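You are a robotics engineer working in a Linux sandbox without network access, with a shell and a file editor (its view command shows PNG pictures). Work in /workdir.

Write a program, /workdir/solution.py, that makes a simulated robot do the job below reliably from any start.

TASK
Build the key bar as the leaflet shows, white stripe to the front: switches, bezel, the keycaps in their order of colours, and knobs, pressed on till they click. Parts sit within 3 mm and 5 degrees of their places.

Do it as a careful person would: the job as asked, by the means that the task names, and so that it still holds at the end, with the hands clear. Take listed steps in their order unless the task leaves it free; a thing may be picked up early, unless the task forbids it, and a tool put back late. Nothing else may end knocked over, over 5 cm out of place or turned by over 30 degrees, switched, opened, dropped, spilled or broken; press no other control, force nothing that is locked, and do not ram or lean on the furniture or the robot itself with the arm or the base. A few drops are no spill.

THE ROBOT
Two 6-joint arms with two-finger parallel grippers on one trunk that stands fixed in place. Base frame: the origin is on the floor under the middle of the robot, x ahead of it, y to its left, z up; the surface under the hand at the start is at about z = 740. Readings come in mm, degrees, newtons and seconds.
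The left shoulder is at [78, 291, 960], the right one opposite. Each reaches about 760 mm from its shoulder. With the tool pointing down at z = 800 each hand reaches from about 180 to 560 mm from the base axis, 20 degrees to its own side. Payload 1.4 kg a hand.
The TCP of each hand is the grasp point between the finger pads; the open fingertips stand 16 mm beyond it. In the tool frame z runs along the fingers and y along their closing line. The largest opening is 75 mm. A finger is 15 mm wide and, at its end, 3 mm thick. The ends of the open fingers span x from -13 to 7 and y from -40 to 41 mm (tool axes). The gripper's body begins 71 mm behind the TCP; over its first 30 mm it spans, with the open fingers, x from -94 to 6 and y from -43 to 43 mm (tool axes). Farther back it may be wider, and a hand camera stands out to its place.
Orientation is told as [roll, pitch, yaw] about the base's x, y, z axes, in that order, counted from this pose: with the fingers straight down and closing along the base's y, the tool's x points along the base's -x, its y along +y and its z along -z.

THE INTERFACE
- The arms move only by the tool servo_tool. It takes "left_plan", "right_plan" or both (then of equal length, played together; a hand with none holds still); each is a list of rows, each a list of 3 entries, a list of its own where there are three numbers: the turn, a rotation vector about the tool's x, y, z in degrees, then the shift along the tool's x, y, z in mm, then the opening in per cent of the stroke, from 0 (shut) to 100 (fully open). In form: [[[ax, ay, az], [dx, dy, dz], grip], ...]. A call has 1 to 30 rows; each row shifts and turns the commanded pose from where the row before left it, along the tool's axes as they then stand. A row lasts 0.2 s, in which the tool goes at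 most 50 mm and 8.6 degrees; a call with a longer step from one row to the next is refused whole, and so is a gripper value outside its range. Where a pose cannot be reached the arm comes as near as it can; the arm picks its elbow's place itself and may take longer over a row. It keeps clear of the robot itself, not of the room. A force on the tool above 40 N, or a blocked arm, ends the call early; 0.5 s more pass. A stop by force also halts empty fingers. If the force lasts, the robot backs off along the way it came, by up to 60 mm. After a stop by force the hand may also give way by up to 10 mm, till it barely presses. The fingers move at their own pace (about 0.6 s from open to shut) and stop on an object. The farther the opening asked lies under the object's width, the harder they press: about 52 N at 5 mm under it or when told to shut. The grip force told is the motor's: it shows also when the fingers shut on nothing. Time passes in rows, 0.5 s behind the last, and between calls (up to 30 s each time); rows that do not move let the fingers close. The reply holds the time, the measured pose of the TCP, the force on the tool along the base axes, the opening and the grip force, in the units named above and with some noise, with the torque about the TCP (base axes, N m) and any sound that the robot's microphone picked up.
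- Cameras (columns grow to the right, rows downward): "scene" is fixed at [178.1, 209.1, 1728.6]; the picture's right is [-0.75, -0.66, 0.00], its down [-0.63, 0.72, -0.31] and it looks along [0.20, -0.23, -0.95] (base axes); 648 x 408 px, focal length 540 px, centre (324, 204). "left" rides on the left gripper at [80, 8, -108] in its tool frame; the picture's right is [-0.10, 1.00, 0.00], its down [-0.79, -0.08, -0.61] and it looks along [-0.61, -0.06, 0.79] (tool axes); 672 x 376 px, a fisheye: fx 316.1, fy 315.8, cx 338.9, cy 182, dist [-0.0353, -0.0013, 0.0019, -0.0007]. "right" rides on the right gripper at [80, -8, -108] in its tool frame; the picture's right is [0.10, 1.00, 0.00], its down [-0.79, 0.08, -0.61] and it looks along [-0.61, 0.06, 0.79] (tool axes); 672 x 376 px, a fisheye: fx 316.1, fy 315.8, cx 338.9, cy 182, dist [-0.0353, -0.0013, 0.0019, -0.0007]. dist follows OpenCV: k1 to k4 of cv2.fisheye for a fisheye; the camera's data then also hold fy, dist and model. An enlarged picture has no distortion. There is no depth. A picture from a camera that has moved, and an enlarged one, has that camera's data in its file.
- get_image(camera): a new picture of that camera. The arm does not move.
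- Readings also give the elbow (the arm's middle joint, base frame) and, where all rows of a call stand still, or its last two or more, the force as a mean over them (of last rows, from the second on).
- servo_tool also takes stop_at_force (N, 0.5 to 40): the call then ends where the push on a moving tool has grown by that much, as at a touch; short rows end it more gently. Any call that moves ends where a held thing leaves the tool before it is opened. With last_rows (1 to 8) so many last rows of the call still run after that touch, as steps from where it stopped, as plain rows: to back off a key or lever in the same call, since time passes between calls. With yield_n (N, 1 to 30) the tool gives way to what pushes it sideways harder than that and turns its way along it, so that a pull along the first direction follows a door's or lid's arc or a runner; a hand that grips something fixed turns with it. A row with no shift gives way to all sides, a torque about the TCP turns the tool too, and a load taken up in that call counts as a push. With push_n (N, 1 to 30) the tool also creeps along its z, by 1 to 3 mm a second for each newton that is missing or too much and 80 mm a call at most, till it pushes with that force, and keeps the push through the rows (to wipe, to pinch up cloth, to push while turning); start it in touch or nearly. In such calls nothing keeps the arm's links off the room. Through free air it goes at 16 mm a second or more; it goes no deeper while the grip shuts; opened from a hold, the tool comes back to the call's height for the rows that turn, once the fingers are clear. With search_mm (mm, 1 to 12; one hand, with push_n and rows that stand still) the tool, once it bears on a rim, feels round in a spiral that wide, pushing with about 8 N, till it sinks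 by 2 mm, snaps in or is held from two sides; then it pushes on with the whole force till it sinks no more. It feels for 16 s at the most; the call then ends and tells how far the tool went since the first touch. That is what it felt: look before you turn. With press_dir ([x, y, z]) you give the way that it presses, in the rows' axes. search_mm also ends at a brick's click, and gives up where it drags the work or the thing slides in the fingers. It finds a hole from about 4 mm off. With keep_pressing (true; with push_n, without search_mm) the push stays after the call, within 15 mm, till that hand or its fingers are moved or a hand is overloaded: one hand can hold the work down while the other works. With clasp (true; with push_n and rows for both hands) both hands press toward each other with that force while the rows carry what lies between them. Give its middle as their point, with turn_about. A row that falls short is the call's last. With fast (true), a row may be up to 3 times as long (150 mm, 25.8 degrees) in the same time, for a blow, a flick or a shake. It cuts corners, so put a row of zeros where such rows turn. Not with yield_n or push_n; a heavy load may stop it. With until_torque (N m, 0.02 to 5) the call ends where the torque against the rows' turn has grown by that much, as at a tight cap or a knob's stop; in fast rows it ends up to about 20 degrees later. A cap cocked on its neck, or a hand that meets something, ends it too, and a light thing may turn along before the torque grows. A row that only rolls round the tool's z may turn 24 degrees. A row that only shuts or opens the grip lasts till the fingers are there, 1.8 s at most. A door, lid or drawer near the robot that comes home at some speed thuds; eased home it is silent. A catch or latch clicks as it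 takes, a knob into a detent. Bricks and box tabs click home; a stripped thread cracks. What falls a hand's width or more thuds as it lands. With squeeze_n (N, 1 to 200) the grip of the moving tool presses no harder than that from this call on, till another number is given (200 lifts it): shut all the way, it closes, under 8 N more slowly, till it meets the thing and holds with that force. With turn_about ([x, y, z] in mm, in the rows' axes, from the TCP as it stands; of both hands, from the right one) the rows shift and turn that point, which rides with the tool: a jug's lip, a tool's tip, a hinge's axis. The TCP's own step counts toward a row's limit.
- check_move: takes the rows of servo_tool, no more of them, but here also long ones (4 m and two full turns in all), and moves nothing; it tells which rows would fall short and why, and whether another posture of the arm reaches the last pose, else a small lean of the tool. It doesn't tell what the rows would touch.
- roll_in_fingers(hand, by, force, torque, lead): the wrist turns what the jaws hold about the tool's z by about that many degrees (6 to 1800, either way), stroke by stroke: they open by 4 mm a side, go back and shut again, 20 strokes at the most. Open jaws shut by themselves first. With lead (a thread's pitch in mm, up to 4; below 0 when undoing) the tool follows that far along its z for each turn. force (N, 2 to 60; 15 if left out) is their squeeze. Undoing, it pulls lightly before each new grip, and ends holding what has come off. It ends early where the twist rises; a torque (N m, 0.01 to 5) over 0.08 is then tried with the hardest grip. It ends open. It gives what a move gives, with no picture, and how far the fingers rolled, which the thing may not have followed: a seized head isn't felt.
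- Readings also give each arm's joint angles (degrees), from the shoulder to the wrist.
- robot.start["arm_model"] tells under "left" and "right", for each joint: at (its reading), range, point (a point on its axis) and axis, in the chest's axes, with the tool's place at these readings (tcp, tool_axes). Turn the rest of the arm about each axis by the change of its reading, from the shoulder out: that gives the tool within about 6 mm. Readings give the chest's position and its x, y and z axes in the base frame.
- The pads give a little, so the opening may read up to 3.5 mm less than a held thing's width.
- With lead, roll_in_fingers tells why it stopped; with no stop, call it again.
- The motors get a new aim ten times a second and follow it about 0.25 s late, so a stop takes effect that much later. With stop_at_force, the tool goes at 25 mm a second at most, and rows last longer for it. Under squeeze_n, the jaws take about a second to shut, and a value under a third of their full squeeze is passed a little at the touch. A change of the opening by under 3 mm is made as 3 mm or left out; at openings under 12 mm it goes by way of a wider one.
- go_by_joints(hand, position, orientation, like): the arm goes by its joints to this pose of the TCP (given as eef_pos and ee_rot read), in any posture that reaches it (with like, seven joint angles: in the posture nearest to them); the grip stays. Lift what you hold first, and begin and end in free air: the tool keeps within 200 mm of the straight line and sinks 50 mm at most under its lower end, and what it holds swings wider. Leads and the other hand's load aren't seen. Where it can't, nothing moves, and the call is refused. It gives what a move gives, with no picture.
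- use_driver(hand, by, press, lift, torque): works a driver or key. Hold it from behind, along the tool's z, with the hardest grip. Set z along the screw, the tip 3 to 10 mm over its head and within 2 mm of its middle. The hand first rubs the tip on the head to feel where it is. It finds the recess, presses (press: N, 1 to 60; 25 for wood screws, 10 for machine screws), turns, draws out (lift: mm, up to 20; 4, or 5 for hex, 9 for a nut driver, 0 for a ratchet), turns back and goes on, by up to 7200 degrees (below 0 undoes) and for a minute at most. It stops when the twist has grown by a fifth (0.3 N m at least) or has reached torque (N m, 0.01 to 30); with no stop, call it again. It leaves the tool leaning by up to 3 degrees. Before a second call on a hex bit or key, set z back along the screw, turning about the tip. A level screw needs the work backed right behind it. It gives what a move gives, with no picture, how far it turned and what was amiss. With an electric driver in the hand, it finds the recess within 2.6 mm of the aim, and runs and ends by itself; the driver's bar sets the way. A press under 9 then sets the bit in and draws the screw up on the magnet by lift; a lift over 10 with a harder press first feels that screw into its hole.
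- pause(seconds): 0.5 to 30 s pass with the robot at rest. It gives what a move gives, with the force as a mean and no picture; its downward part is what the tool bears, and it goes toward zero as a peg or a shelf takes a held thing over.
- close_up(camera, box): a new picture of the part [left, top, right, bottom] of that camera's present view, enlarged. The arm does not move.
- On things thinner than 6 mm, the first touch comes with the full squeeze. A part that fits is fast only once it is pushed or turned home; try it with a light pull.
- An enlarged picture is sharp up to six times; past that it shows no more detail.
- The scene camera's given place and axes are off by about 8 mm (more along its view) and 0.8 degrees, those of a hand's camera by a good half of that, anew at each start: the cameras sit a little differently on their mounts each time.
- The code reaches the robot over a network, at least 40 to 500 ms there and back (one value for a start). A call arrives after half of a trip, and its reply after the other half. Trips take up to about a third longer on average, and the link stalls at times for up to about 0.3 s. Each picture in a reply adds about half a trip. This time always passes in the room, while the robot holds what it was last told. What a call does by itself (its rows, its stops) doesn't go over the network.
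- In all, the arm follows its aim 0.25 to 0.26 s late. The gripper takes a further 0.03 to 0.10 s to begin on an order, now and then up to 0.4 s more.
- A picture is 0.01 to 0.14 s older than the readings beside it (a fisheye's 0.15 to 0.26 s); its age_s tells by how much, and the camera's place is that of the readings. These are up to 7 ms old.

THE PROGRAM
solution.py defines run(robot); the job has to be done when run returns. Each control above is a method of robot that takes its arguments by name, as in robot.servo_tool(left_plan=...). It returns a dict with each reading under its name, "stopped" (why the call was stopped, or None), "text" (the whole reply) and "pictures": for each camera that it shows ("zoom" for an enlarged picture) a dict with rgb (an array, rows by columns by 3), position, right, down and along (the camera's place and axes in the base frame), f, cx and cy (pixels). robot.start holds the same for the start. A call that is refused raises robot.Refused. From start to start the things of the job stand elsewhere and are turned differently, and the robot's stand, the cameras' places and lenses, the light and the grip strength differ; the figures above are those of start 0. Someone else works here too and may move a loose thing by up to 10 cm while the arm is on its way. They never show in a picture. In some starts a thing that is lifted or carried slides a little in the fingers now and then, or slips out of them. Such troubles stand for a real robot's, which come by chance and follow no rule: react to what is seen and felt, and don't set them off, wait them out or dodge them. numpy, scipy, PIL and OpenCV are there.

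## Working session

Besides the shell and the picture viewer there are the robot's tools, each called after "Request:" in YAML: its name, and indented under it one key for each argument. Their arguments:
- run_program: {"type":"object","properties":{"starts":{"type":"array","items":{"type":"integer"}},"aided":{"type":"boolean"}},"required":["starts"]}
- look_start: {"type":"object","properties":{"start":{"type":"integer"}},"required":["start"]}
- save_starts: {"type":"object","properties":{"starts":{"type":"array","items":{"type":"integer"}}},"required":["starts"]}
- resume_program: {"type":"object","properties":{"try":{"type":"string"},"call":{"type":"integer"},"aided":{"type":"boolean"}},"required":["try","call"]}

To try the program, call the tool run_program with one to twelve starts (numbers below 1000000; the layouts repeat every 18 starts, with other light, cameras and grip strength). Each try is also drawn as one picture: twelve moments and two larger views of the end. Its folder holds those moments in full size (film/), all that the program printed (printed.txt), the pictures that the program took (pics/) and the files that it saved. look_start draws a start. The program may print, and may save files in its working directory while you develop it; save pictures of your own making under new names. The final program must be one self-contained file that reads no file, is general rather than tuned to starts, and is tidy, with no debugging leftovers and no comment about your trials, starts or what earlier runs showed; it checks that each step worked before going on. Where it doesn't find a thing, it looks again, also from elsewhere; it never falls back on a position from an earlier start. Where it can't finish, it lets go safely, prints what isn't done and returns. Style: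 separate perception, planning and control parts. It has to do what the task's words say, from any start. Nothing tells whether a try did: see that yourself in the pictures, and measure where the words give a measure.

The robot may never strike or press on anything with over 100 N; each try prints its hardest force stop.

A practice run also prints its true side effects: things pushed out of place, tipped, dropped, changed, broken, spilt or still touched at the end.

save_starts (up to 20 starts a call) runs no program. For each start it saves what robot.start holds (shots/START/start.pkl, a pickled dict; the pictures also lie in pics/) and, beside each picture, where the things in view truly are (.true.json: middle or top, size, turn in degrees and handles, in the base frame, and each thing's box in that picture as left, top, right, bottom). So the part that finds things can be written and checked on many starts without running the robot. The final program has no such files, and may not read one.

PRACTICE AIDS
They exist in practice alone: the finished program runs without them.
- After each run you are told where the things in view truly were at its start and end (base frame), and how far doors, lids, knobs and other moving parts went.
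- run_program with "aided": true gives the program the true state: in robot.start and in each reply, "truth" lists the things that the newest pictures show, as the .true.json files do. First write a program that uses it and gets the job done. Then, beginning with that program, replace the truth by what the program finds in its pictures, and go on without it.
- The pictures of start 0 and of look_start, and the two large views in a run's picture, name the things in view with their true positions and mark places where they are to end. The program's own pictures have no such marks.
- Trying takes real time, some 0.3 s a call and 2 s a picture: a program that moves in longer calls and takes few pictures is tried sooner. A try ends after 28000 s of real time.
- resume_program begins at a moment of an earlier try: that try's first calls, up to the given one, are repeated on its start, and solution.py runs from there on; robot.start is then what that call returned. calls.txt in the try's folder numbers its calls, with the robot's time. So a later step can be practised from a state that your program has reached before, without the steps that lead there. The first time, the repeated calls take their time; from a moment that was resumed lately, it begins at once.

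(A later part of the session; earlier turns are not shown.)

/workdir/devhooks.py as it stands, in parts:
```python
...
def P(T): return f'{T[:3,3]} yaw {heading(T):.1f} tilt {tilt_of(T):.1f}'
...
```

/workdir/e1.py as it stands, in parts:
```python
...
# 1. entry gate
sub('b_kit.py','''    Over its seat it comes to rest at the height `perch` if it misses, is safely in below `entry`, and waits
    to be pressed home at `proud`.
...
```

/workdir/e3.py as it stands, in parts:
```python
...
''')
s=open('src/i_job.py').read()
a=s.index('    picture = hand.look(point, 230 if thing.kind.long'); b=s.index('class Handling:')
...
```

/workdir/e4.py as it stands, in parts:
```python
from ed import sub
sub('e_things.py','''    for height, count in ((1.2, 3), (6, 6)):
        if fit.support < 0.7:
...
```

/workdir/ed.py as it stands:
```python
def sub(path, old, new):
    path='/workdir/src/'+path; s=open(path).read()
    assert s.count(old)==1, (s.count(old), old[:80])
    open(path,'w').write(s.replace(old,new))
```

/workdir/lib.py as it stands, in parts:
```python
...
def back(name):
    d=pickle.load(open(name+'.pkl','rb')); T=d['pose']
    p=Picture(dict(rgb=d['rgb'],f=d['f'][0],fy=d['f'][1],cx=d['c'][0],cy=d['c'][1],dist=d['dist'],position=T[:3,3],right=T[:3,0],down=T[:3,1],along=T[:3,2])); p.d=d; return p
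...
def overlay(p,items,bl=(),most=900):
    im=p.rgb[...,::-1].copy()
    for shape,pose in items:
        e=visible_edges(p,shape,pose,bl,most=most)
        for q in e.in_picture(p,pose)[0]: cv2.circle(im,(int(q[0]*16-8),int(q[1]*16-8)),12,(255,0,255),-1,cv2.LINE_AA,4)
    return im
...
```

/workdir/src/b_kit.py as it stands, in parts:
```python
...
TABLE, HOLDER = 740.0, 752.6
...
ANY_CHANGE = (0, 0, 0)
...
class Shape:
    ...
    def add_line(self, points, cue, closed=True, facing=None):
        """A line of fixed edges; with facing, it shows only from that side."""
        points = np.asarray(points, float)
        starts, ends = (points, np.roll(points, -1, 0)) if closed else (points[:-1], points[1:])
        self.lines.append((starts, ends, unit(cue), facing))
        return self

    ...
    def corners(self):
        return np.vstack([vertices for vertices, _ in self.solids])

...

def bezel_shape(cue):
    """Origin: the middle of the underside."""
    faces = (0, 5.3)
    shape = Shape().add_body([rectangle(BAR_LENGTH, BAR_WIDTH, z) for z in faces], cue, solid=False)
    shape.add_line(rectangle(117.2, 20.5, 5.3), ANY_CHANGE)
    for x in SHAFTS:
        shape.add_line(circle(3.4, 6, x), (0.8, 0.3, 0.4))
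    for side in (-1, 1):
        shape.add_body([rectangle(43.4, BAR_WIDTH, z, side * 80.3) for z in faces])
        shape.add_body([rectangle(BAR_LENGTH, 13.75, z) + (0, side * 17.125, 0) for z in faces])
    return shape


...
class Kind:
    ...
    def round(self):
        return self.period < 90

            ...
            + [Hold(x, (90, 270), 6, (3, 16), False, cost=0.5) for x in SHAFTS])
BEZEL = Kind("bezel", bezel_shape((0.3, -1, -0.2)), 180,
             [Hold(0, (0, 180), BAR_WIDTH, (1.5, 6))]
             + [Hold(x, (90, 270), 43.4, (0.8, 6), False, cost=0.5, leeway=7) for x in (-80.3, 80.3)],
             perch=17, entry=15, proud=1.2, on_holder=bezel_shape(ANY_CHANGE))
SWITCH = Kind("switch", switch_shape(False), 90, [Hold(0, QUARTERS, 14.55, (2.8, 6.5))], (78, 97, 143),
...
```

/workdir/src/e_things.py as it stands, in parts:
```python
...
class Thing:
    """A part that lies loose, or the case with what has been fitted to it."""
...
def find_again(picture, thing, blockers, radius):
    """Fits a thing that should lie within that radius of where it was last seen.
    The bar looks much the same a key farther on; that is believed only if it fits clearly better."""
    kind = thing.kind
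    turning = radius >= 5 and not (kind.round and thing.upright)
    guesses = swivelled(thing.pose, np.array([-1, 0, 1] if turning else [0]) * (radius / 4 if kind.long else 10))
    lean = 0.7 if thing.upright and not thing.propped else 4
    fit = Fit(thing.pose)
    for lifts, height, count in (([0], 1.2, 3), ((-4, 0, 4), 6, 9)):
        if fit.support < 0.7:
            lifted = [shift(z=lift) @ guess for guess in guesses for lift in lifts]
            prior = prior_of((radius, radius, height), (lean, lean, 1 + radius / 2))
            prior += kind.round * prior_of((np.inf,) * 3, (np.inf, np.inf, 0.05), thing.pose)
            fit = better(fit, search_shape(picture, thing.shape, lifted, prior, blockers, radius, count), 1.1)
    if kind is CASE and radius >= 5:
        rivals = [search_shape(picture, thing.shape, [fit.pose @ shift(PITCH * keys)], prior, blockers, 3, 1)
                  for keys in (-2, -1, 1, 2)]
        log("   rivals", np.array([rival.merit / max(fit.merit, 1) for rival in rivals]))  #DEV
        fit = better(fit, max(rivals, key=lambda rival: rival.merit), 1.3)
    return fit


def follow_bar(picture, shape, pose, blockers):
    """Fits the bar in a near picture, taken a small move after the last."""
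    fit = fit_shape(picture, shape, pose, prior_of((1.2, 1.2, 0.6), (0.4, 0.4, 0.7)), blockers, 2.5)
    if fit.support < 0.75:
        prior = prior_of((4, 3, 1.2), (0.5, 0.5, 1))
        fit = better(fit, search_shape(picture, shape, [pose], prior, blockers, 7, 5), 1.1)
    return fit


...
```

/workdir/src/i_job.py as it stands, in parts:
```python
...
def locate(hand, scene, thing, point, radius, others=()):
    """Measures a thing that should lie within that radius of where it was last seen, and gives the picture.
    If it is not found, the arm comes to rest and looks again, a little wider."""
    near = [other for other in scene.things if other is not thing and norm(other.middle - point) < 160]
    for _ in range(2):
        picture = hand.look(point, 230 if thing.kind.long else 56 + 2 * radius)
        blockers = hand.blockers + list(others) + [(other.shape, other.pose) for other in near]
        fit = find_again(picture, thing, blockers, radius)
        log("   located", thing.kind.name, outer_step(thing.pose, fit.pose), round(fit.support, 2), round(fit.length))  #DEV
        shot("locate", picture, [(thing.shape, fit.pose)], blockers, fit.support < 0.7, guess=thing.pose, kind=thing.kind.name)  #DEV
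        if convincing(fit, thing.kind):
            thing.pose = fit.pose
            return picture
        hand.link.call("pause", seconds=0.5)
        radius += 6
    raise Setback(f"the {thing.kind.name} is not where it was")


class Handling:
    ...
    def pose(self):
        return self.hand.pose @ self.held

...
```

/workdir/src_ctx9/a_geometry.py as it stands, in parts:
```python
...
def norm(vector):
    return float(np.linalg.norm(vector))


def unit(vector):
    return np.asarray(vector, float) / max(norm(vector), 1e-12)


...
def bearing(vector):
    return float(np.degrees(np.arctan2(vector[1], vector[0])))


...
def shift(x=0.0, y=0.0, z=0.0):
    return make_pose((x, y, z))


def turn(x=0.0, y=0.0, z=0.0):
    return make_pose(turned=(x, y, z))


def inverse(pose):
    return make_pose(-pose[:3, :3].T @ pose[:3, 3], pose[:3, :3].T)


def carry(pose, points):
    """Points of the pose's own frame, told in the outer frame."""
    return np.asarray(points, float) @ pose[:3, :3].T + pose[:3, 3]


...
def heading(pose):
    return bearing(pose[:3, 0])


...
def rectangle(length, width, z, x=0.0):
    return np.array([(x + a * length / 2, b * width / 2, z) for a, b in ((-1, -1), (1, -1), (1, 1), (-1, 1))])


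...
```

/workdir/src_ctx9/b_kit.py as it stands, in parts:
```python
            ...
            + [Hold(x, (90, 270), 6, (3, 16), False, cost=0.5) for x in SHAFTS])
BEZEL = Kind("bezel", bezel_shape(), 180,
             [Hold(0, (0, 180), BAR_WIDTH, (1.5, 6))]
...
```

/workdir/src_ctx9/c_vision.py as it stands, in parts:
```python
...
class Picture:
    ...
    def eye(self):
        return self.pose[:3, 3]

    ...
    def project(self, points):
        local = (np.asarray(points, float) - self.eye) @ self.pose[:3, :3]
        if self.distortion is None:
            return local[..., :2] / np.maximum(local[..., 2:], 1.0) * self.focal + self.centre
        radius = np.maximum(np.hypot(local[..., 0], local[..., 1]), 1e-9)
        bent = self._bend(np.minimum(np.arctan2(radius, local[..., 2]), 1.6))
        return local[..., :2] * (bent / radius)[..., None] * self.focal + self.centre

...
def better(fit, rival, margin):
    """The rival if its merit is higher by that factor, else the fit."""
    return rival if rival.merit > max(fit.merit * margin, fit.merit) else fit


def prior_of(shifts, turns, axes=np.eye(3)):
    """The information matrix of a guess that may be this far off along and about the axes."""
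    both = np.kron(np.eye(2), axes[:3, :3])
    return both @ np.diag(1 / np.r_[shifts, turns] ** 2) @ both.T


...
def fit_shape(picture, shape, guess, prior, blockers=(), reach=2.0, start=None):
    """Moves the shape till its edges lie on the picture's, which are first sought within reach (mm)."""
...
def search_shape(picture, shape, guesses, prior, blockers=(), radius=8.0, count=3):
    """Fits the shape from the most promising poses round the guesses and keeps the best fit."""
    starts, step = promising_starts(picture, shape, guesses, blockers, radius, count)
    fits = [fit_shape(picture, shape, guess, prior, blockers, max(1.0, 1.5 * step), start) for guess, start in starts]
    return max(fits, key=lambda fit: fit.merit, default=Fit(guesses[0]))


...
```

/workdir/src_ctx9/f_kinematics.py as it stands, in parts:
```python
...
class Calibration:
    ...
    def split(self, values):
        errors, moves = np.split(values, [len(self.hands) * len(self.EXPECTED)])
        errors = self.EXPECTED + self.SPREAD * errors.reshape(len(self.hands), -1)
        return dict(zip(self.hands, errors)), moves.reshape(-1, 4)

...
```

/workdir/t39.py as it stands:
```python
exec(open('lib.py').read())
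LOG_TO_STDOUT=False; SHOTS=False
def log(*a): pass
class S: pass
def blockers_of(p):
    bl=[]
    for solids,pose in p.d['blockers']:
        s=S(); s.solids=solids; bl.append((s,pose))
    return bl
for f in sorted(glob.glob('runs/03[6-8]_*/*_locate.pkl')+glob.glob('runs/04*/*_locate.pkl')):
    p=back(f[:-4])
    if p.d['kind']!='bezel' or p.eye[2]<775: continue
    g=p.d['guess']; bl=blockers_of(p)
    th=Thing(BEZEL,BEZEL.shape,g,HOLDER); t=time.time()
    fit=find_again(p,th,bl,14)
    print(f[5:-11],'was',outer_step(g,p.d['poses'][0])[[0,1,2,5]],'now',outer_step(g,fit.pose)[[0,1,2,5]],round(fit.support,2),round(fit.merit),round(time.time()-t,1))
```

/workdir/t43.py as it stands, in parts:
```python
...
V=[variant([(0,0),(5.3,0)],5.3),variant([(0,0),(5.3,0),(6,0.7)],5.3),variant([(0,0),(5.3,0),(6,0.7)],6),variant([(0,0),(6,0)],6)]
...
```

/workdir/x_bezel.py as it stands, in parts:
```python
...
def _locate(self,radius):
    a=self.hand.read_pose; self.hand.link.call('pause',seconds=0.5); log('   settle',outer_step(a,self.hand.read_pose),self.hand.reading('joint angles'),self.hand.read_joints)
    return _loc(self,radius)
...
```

Request:
run_program:
  starts: [27,12]
  aided: true

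```text
start 27: the program ran to its end; ended at 94 s after 101 calls; force stops 0; side effects: none; picture: runs/042_start27/film.png
truly, at the start (base frame, mm): key bar case middle [688.0, -256.0, 758.0], turned 92.0 degrees; wooden bezel middle [737.0, 25.0, 756.0], turned -96.0 degrees; key switch middle [496.0, 60.0, 755.0], turned -82.0 degrees; key switch middle [501.0, 24.0, 755.0], turned -82.0 degrees; key switch middle [473.0, -6.0, 748.0], turned 79.0 degrees; key switch middle [533.0, 65.0, 755.0], turned -82.0 degrees; key switch middle [538.0, 30.0, 755.0], turned -82.0 degrees; key switch middle [543.0, -6.0, 755.0], turned -82.0 degrees; red keycap middle [379.0, -248.0, 746.0], turned -87.0 degrees; orange keycap middle [445.0, -280.0, 746.0], turned -118.0 degrees; yellow keycap middle [482.0, -112.0, 746.0], turned -80.0 degrees; green keycap middle [519.0, -204.0, 746.0], turned 99.0 degrees; blue keycap middle [415.0, -88.0, 746.0], turned -75.0 degrees; white keycap middle [453.0, -217.0, 746.0], turned -67.0 degrees; black volume knob middle [582.0, -230.0, 748.0], turned -125.0 degrees; black volume knob middle [582.0, -294.0, 748.0], turned -63.0 degrees
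truly, at the end (base frame, mm): key bar case middle [688.0, -256.0, 758.0], turned 92.0 degrees; wooden bezel middle [737.0, 25.0, 756.0], turned -96.0 degrees; key switch middle [496.0, 60.0, 755.0], turned -82.0 degrees; key switch middle [501.0, 24.0, 755.0], turned -82.0 degrees; key switch middle [473.0, -6.0, 748.0], turned 79.0 degrees; key switch middle [533.0, 65.0, 755.0], turned -82.0 degrees; key switch middle [538.0, 30.0, 755.0], turned -82.0 degrees; key switch middle [543.0, -6.0, 755.0], turned -82.0 degrees; red keycap middle [379.0, -248.0, 746.0], turned -87.0 degrees; orange keycap middle [445.0, -280.0, 746.0], turned -118.0 degrees; yellow keycap middle [482.0, -112.0, 746.0], turned -80.0 degrees; green keycap middle [519.0, -204.0, 746.0], turned 99.0 degrees; blue keycap middle [415.0, -88.0, 746.0], turned -75.0 degrees; white keycap middle [453.0, -217.0, 746.0], turned -67.0 degrees; black volume knob middle [582.0, -230.0, 748.0], turned -125.0 degrees; black volume knob middle [582.0, -294.0, 748.0], turned -63.0 degrees

start 12: the program ran to its end; ended at 88 s after 96 calls; force stops 0; side effects: none; picture: runs/042_start12/film.png
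truly, at the start (base frame, mm): key bar case middle [499.0, -40.0, 758.0], turned 49.0 degrees; wooden bezel middle [675.0, 41.0, 756.0], turned -95.0 degrees; key switch middle [450.0, 158.0, 755.0], turned -74.0 degrees; key switch middle [459.0, 123.0, 755.0], turned -74.0 degrees; key switch middle [469.0, 89.0, 755.0], turned -74.0 degrees; key switch middle [486.0, 168.0, 755.0], turned -74.0 degrees; key switch middle [496.0, 134.0, 755.0], turned -74.0 degrees; key switch middle [506.0, 99.0, 755.0], turned -74.0 degrees; red keycap middle [464.0, -170.0, 746.0], turned 127.0 degrees; orange keycap middle [630.0, -210.0, 746.0], turned 120.0 degrees; yellow keycap middle [627.0, -261.0, 746.0], turned -102.0 degrees; green keycap middle [616.0, -319.0, 746.0], turned -92.0 degrees; blue keycap middle [537.0, -280.0, 746.0], turned -108.0 degrees; white keycap middle [496.0, -292.0, 746.0], turned -52.0 degrees; black volume knob middle [586.0, -257.0, 748.0], turned -84.0 degrees; black volume knob middle [507.0, -180.0, 748.0], turned -88.0 degrees
truly, at the end (base frame, mm): key bar case middle [499.0, -40.0, 758.0], turned 49.0 degrees; wooden bezel middle [675.0, 41.0, 756.0], turned -95.0 degrees; key switch middle [450.0, 158.0, 755.0], turned -74.0 degrees; key switch middle [459.0, 123.0, 755.0], turned -74.0 degrees; key switch middle [469.0, 89.0, 755.0], turned -74.0 degrees; key switch middle [486.0, 168.0, 755.0], turned -74.0 degrees; key switch middle [496.0, 134.0, 755.0], turned -74.0 degrees; key switch middle [506.0, 99.0, 755.0], turned -74.0 degrees; red keycap middle [464.0, -170.0, 746.0], turned 127.0 degrees; orange keycap middle [630.0, -210.0, 746.0], turned 120.0 degrees; yellow keycap middle [627.0, -261.0, 746.0], turned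 -102.0 degrees; green keycap middle [616.0, -319.0, 746.0], turned -92.0 degrees; blue keycap middle [537.0, -280.0, 746.0], turned -108.0 degrees; white keycap middle [496.0, -292.0, 746.0], turned -52.0 degrees; black volume knob middle [586.0, -257.0, 748.0], turned -84.0 degrees; black volume knob middle [507.0, -180.0, 748.0], turned -88.0 degrees
```

```bash
cd /workdir; grep -h "POSE\|TAKE\|located" runs/042_start*/log.txt | sed 's/  */ /g' | cut -c1-170; cat > t45.py <<'EOF'
exec(open('t43.py').read().split('ims=[]')[0])
ims=[]
for run in ('042_start27','042_start12'):
    fs=sorted(glob.glob(f'runs/{run}/*_locate.pkl'))
    for s in V:
        out=[]
        for f in fs:
            p=back(f[:-4]); bl=blockers_of(p); T=p.d['poses'][0]
            for _ in range(4): fit=fit_shape(p,s,T,prior_of((10,10,3),(.7,.7,2)),bl,1.0); T=fit.pose
            out.append(f'{T[0,3]:.1f} {T[1,3]:.1f} {T[2,3]:.1f} {heading(T):.1f} ({fit.support:.2f})')
        print(' | '.join(out))
        if run=='042_start27' and s in (V[0],V[2]): ims.append(overlay(p,[(s,T)],bl,300)[::-1,::-1])
cv2.imwrite('view/b.png',np.vstack([cv2.resize(im[330:560],None,fx=2,fy=2,interpolation=cv2.INTER_CUBIC) for im in ims]))
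EOF
python3 t45.py
```

```text
TAKE 48 [668.28 32. 752.6 ] yaw -95.3 tilt 0.0
 located bezel [-2.65 -2.23 3.95 -0.51 -0.93 -0.12] 0.91 551
 located bezel [-0.84 -0.37 0.13 -0.06 0.11 -0.27] 0.92 554
POSE 36 [664.79 29.4 756.68] yaw -95.7 tilt 1.0 [ 19.8 62.08 61.11 10.54 100.48 10.1 ]
 located bezel [-1.49 -0.42 -0.12 0.01 0.2 -0.17] 0.98 568
POSE 24 [664.14 29.35 756.43] yaw -95.6 tilt 0.9 [ 19.85 63.61 61.25 8.77 100.53 10.11]
 located bezel [-5.11 -0.25 0.57 0.08 0.82 0.06] 0.96 537
POSE 14 [660.53 29.52 757.12] yaw -95.4 tilt 0.4 [ 19.82 64.82 61.45 8.07 100.43 10.11]
 located bezel [-4.08 0.33 0.69 0.02 0.35 0.05] 0.95 510
POSE 0 [661.55 30.1 757.24] yaw -95.4 tilt 0.8 [ 19.79 65.98 62.2 5.93 100.34 10.04] [-0.18 1.66 1.42 -0.03 0.17 -0.02]
TAKE 57 [739.39 16.55 752.6 ] yaw -95.8 tilt 0.0
 located bezel [-8.04 -2.27 3.67 -0.5 -0.6 -0. ] 0.87 503
 located bezel [-2.77 1.61 -4.19 0.3 0.5 0.39] 0.56 331
POSE 36 [728.58 15.89 752.09] yaw -95.4 tilt 0.2 [ 19.83 80.25 33.21 11.95 101.85 7.71]
 located bezel [-5.75 0.41 -1.8 -0.03 0.39 -0.2 ] 0.93 519
POSE 24 [725.6 14.68 754.47] yaw -96.0 tilt 0.6 [ 19.87 80.51 35.5 8.89 101.91 7.75]
 located bezel [-1.25 -2.1 -3.61 0.02 -0.35 0.6 ] 0.47 264
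 located bezel [-10.07 1.17 0.04 0.04 0.86 -0.05] 0.94 507
POSE 14 [721.28 15.45 756.32] yaw -95.8 tilt 0.5 [ 19.78 81.23 34.62 8.24 101.87 7.7 ]
 located bezel [ 3.41 1.69 -4.56 -0.08 0.17 0.29] 0.57 331
POSE 0 [734.76 15.97 751.71] yaw -95.5 tilt 0.7 [ 19.75 83.15 32.79 8.14 101.84 7.73] [ 3.87 -0.01 10.99 -0.35 -0.69 0.1 ]
730.3 14.3 756.6 -95.9 (0.85) | 723.1 15.0 753.3 -95.9 (0.60) | 718.9 14.7 755.6 -96.0 (0.93) | 755.4 3.1 748.6 -94.3 (0.57) | 719.8 15.4 756.5 -95.8 (0.94) | 746.1 16.1 750.4 -95.4 (0.60)
713.2 15.0 761.9 -95.5 (0.89) | 722.0 15.9 753.5 -94.5 (0.57) | 713.7 14.2 756.4 -98.0 (0.92) | 751.0 4.1 749.1 -94.3 (0.57) | 716.0 15.4 756.9 -95.9 (0.93) | 732.1 16.4 751.8 -93.7 (0.63)
731.6 14.3 755.8 -95.8 (0.75) | 735.8 14.6 749.4 -95.5 (0.61) | 731.2 14.8 753.0 -95.9 (0.96) | 723.1 13.0 753.1 -98.9 (0.51) | 732.2 15.4 754.2 -96.0 (0.98) | 713.5 16.4 754.1 -92.8 (0.69)
724.4 14.5 758.1 -95.7 (0.90) | 735.3 16.0 749.5 -94.7 (0.60) | 730.6 14.6 753.1 -96.3 (0.96) | 732.2 9.6 751.6 -97.3 (0.47) | 731.6 15.4 754.2 -96.1 (0.98) | 713.7 16.6 754.0 -92.2 (0.69)
664.9 29.8 756.9 -95.6 (0.92) | 664.6 29.4 756.7 -95.7 (0.92) | 663.8 29.4 756.5 -95.6 (0.97) | 655.0 29.5 758.7 -95.3 (0.96) | 654.9 30.0 758.5 -95.4 (0.95)
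664.2 29.9 757.2 -95.8 (0.91) | 663.9 29.5 757.0 -96.0 (0.92) | 659.1 29.3 758.1 -95.4 (0.96) | 651.3 29.5 759.5 -95.2 (0.96) | 651.2 29.9 758.9 -95.5 (0.93)
673.0 29.8 752.8 -95.8 (0.89) | 672.4 29.5 752.9 -95.8 (0.90) | 671.9 29.5 753.2 -95.7 (0.97) | 665.7 29.6 755.2 -95.4 (1.00) | 667.0 30.2 755.8 -95.3 (0.99)
671.6 29.7 753.3 -95.8 (0.90) | 671.2 29.4 753.3 -95.9 (0.90) | 670.5 29.3 753.6 -95.8 (0.98) | 665.4 29.5 755.3 -95.7 (1.00) | 666.4 30.0 755.9 -95.7 (0.99)
```

```bash
cd /workdir && python3 - <<'EOF'
from ed import sub
sub('b_kit.py','''def bezel_shape(cue):
    """Origin: the middle of the underside."""
    faces = (0, 5.3)
''','''def bezel_shape(cue=(0.3, -1, -0.2), top=6.0):
    """Origin: the middle of the underside."""
    faces = (0, top)
''')
sub('b_kit.py','shape.add_line(rectangle(117.2, 20.5, 5.3), ANY_CHANGE)','shape.add_line(rectangle(117.2, 20.5, top), ANY_CHANGE)')
sub('b_kit.py','bezel_shape((0.3, -1, -0.2)), 180,','bezel_shape(), 180,')
sub('b_kit.py','on_holder=bezel_shape(ANY_CHANGE))','on_holder=bezel_shape(ANY_CHANGE), sunk=bezel_shape(top=5.3))')
EOF
cat > t46.py <<'EOF'
exec(open('t39.py').read().split('for f in sorted')[0])
for f in sorted(glob.glob('runs/042*/*_locate.pkl'))+sorted(glob.glob('runs/040*/*_locate.pkl')):
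    p=back(f[:-4]); g=p.d['guess']; bl=blockers_of(p)
    if p.d['kind']!='bezel': continue
    out=[]
    for r in (3,9,14):
        fit=find_again(p,Thing(BEZEL,BEZEL.on_holder,g,HOLDER),bl,r); T=fit.pose
        out.append(f'{T[0,3]:.1f} {T[1,3]:.1f} {T[2,3]:.1f} {heading(T):.1f} ({fit.support:.2f})')
    print(f[5:-11],round(p.eye[2]),g[:3,3],' | '.join(out))
EOF
python3 t46.py
```

```text
042_start12/097 824 [668.28  32.   752.6 ] 669.9 29.7 754.0 -95.6 (0.92) | 670.3 29.7 753.9 -95.6 (0.91) | 670.4 29.7 753.8 -95.6 (0.91)
042_start12/098 821 [665.63  29.77 756.55] 667.6 29.3 754.9 -95.8 (0.92) | 668.1 29.3 754.7 -95.8 (0.93) | 668.1 29.3 754.7 -95.8 (0.92)
042_start12/099 808 [665.63  29.77 756.55] 667.5 29.3 754.7 -95.8 (0.99) | 668.4 29.3 754.4 -95.8 (0.98) | 668.5 29.3 754.4 -95.8 (0.98)
042_start12/100 797 [665.63  29.77 756.55] 665.5 29.5 755.2 -95.7 (1.00) | 665.5 29.5 755.3 -95.7 (1.00) | 665.5 29.5 755.3 -95.7 (1.00)
042_start12/101 785 [665.63  29.77 756.55] 666.4 30.0 755.9 -95.7 (0.99) | 666.5 30.0 755.9 -95.7 (0.99) | 666.5 30.0 755.8 -95.7 (0.99)
042_start27/098 801 [739.39  16.55 752.6 ] 734.2 14.1 754.9 -95.7 (0.77) | 732.7 14.2 755.4 -95.7 (0.77) | 732.6 14.2 755.4 -95.8 (0.77)
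042_start27/099 792 [731.35  14.28 756.27] 735.1 10.8 749.9 -97.1 (0.54) | 736.9 16.1 749.2 -95.2 (0.59) | 736.9 16.1 749.1 -95.0 (0.60)
042_start27/100 780 [731.35  14.28 756.27] 731.2 14.6 753.0 -96.3 (0.96) | 730.8 14.5 753.1 -96.3 (0.96) | 730.3 14.6 753.1 -96.4 (0.96)
042_start27/101 779 [731.35  14.28 756.27] 728.2 13.9 752.3 -96.3 (0.50) | 731.3 15.5 754.1 -96.2 (0.97) | 731.3 15.5 754.1 -96.3 (0.97)
042_start27/102 779 [731.35  14.28 756.27] 728.8 16.5 752.4 -95.3 (0.50) | 731.5 15.4 754.2 -96.2 (0.99) | 731.4 15.4 754.3 -96.2 (0.98)
042_start27/103 769 [731.35  14.28 756.27] 725.7 13.2 753.3 -94.5 (0.73) | 728.7 16.9 754.3 -91.8 (0.76) | 729.0 17.3 754.3 -90.7 (0.74)
040_start27/098 805 [737.5   19.62 752.6 ] 736.7 16.5 755.1 -96.0 (0.95) | 736.8 16.5 755.1 -96.1 (0.93) | 736.7 16.5 755.1 -96.1 (0.93)
040_start27/102 764 [730.9   16.98 755.8 ] 718.5 20.0 755.7 -93.3 (0.95) | 715.9 19.6 755.8 -94.7 (0.92) | 713.4 19.2 755.9 -106.3 (0.80)
040_start27/159 759 [702.87  24.64 756.54] 694.8 24.9 756.1 -80.3 (0.96) | 691.4 24.3 756.1 -80.0 (0.96) | 691.7 21.7 756.1 -79.9 (0.95)
040_start27/160 758 [702.66  25.52 756.94] 702.6 26.0 756.6 -83.6 (0.65) | 685.2 22.2 756.3 -77.2 (0.89) | 685.7 17.1 756.4 -77.8 (0.90)
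040_start45/108 763 [731.33   8.04 755.64] 722.2 10.0 755.6 -95.1 (0.95) | 716.6 9.8 755.8 -96.6 (0.93) | 715.6 9.6 755.8 -97.4 (0.92)
040_start9/113 803 [738.68  18.32 752.6 ] 738.1 14.7 754.4 -95.9 (0.93) | 738.8 19.2 754.3 -95.7 (0.83) | 733.5 14.7 756.0 -95.7 (0.78)
040_start9/171 803 [737.98  19.18 752.6 ] 738.1 15.3 754.3 -95.6 (0.87) | 732.9 14.8 756.0 -95.6 (0.78) | 732.9 14.8 756.1 -95.6 (0.78)
```

```bash
cd /workdir && cat > t47.py <<'EOF'
exec(open('t39.py').read().split('for f in sorted')[0])
p=back('runs/040_start27/102_locate'); g=p.d['guess']; bl=blockers_of(p); ims=[]
for x in (716,734):
    G=g.copy(); G[0,3]=x
    fit=search_shape(p,BEZEL.on_holder,[shift(z=z)@G for z in (-2,-1,0,1,2)],prior_of((0.2,3,2),(.7,.7,0.3)),bl,3,5); T=fit.pose
    print(P(T),fit.support,p.eye)
    im=overlay(p,[(BEZEL.on_holder,T)],bl,250)[::-1,::-1]
    v=672-int(p.project(carry(T,(-80,0,3)))[1]); ims.append(cv2.resize(im[max(v-60,0):v+70],None,fx=2,fy=2,interpolation=cv2.INTER_CUBIC))
cv2.imwrite('view/b.png',np.vstack(ims))
EOF
python3 t47.py
```

```text
[715.96  19.44 755.78] yaw -95.6 tilt 2.7 0.9240506329113924 [598.59 120.02 763.91]
[734.01  19.98 754.77] yaw -95.7 tilt 1.6 0.9399585921325052 [598.59 120.02 763.91]
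```

View /workdir/view/b.png

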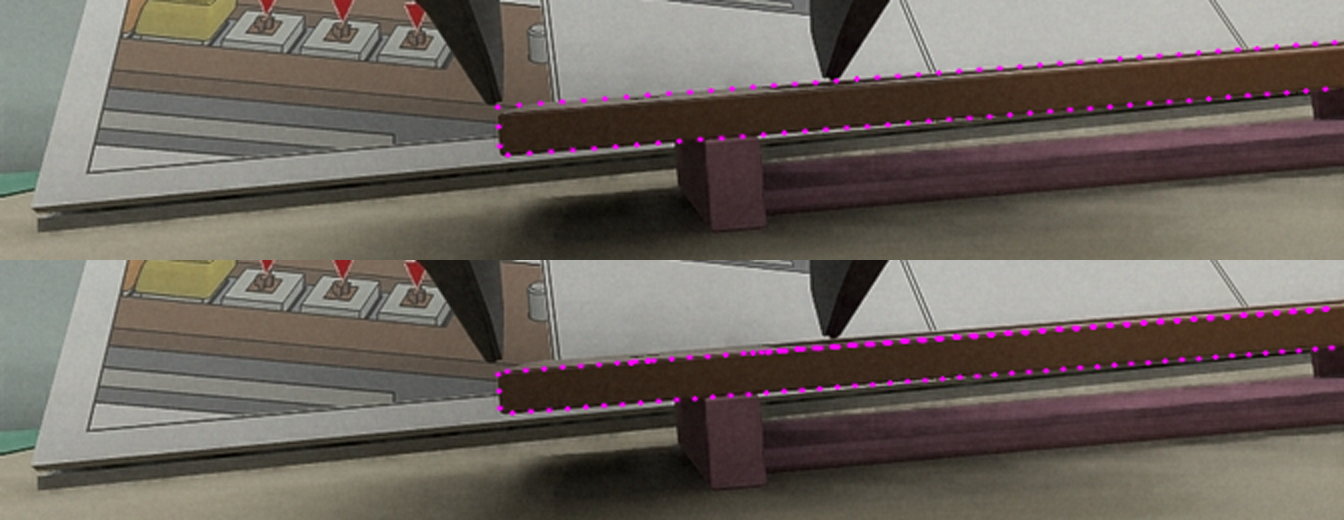

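```bash
cd /workdir && python3 - <<'EOF'
from ed import sub
sub('e_things.py','''    The bar looks much the same a key farther on; that is believed only if it fits clearly better."""
    kind = thing.kind
''','''    Seen edge-on, it keeps its distance and its turn.
    The bar looks much the same a key farther on; that is believed only if it fits clearly better."""
    kind, free = thing.kind, np.inf
    edge_on = picture.eye[2] < thing.corners[:, 2].max() + 20
    kept = (kind.round * prior_of((free, free, free), (free, free, 0.05), thing.pose)
            + edge_on * prior_of((0.1, free, free), (free, free, 0.1), turn(z=bearing(picture.pose[:3, 2]))))
''')
sub('e_things.py','''            prior = prior_of((radius, radius, height), (lean, lean, 1 + radius / 2))
            prior += kind.round * prior_of((np.inf,) * 3, (np.inf, np.inf, 0.05), thing.pose)
''','''            prior = prior_of((radius, radius, height), (lean, lean, 1 + radius / 2)) + kept
''')
sub('e_things.py','''    turning = radius >= 5 and not (kind.round and thing.upright)''','''    turning = radius >= 5 and not (edge_on or kind.round and thing.upright)''')
sub('b_kit.py','leeway=7','leeway=3')
EOF
python3 t46.py | tail -9; python3 build.py
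```

```text
042_start27/102 779 [731.35  14.28 756.27] 731.7 16.5 751.9 -95.8 (0.48) | 731.5 15.5 754.2 -95.8 (0.98) | 731.5 15.4 754.2 -95.8 (0.98)
042_start27/103 769 [731.35  14.28 756.27] 731.0 12.0 752.7 -95.8 (0.64) | 731.6 15.8 754.2 -95.7 (0.77) | 732.0 18.4 754.2 -95.7 (0.72)
040_start27/098 805 [737.5   19.62 752.6 ] 736.7 16.5 755.1 -96.0 (0.95) | 736.8 16.5 755.1 -96.1 (0.93) | 736.7 16.5 755.1 -96.1 (0.93)
040_start27/102 764 [730.9   16.98 755.8 ] 731.3 19.9 755.5 -95.7 (0.51) | 732.2 25.5 755.8 -95.7 (0.55) | 732.4 26.6 754.8 -95.7 (0.87)
040_start27/159 759 [702.87  24.64 756.54] 702.9 24.3 756.0 -83.2 (0.78) | 703.2 19.8 756.1 -83.2 (0.76) | 703.8 9.9 756.2 -83.2 (0.78)
040_start27/160 758 [702.66  25.52 756.94] 702.6 26.0 756.6 -83.5 (0.65) | 702.2 32.1 754.3 -83.5 (0.80) | 703.4 13.5 756.3 -83.5 (0.86)
040_start45/108 763 [731.33   8.04 755.64] 731.5 9.1 755.2 -96.0 (0.74) | 732.5 15.1 755.1 -96.0 (0.71) | 729.6 -1.9 755.4 -96.0 (0.72)
040_start9/113 803 [738.68  18.32 752.6 ] 738.1 14.7 754.4 -95.9 (0.93) | 738.8 19.2 754.3 -95.7 (0.83) | 733.5 14.7 756.0 -95.7 (0.78)
040_start9/171 803 [737.98  19.18 752.6 ] 738.1 15.3 754.3 -95.6 (0.87) | 732.9 14.8 756.0 -95.6 (0.78) | 732.9 14.8 756.1 -95.6 (0.78)
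2438 lines
```

```bash
cd /workdir && python3 - <<'EOF'
from ed import sub
sub('e_things.py','''    Seen edge-on, it keeps its distance and its turn.
    The bar looks much the same a key farther on; that is believed only if it fits clearly better."""
    kind, free = thing.kind, np.inf
    edge_on = picture.eye[2] < thing.corners[:, 2].max() + 20
    kept = (kind.round * prior_of((free, free, free), (free, free, 0.05), thing.pose)
            + edge_on * prior_of((0.1, free, free), (free, free, 0.1), turn(z=bearing(picture.pose[:3, 2]))))
''','''    The bar looks much the same a key farther on; that is believed only if it fits clearly better."""
    kind = thing.kind
''')
sub('e_things.py','''            prior = prior_of((radius, radius, height), (lean, lean, 1 + radius / 2)) + kept
''','''            prior = prior_of((radius, radius, height), (lean, lean, 1 + radius / 2))
            prior += kind.round * prior_of((np.inf,) * 3, (np.inf, np.inf, 0.05), thing.pose)
''')
sub('e_things.py','''    turning = radius >= 5 and not (edge_on or kind.round and thing.upright)''','''    turning = radius >= 5 and not (kind.round and thing.upright)''')
sub('e_things.py','((-4, 0, 4), 6, 9))','((-4, -2, 0, 2, 4), 6, 9))')
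sub('e_things.py','''def follow_bar(''','''def believed(thing, fitted, eye, point):
    """The fitted pose; but a thing that is seen edge-on shows only the direction to that point of it,
    and keeps its distance and its turn."""
    if eye[2] > thing.corners[:, 2].max() + 20:
        return fitted
    ray = unit(carry(fitted @ inverse(thing.pose), point) - eye)
    return shift(*(eye + ray * norm(point - eye) - point)) @ thing.pose


def follow_bar(''')
sub('i_job.py','''            thing.pose = fit.pose
            return picture''','''            thing.pose = believed(thing, fit.pose, picture.eye, point)
            return picture''')
EOF
sed -i 's/T=fit.pose/th=Thing(BEZEL,BEZEL.on_holder,g,HOLDER); T=believed(th,fit.pose,p.eye,carry(g,(-80.3,0,3)))/' t46.py; python3 t46.py | tail -12; python3 build.py
```

```text
042_start27/099 792 [731.35  14.28 756.27] 735.1 10.8 749.9 -97.1 (0.54) | 736.9 16.1 749.2 -95.2 (0.59) | 736.9 16.1 749.1 -95.0 (0.60)
042_start27/100 780 [731.35  14.28 756.27] 730.9 14.7 753.1 -95.8 (0.96) | 730.9 14.6 753.1 -95.8 (0.96) | 730.9 14.5 753.1 -95.8 (0.96)
042_start27/101 779 [731.35  14.28 756.27] 731.2 15.6 754.1 -95.8 (0.98) | 731.2 15.6 754.1 -95.8 (0.97) | 731.2 15.6 754.1 -95.8 (0.97)
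042_start27/102 779 [731.35  14.28 756.27] 731.3 15.5 754.2 -95.8 (0.98) | 731.3 15.5 754.2 -95.8 (0.99) | 731.3 15.5 754.2 -95.8 (0.98)
042_start27/103 769 [731.35  14.28 756.27] 731.4 15.7 754.1 -95.8 (0.76) | 731.4 15.9 754.1 -95.8 (0.76) | 731.5 16.1 754.1 -95.8 (0.74)
040_start27/098 805 [737.5   19.62 752.6 ] 736.7 16.5 755.1 -96.0 (0.95) | 736.8 16.5 755.1 -96.1 (0.93) | 736.7 16.5 755.1 -96.1 (0.93)
040_start27/102 764 [730.9   16.98 755.8 ] 731.0 17.8 755.1 -95.7 (0.95) | 730.9 17.1 755.1 -95.7 (0.92) | 730.7 15.9 754.6 -95.7 (0.80)
040_start27/159 759 [702.87  24.64 756.54] 702.9 24.7 755.2 -83.2 (0.96) | 702.9 24.1 755.2 -83.2 (0.96) | 702.9 21.2 755.3 -83.2 (0.95)
040_start27/160 758 [702.66  25.52 756.94] 702.6 25.7 754.7 -83.5 (0.85) | 702.8 21.0 755.6 -83.5 (0.89) | 702.7 14.9 755.7 -83.5 (0.90)
040_start45/108 763 [731.33   8.04 755.64] 731.2 7.7 755.1 -96.0 (0.95) | 730.9 6.4 755.2 -96.0 (0.93) | 730.8 6.1 755.2 -96.0 (0.92)
040_start9/113 803 [738.68  18.32 752.6 ] 738.1 14.7 754.4 -95.9 (0.93) | 738.8 19.2 754.3 -95.7 (0.83) | 733.5 14.7 756.0 -95.7 (0.78)
040_start9/171 803 [737.98  19.18 752.6 ] 738.1 15.3 754.3 -95.6 (0.87) | 732.9 14.8 756.0 -95.6 (0.78) | 732.9 14.8 756.1 -95.6 (0.78)
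2444 lines
```

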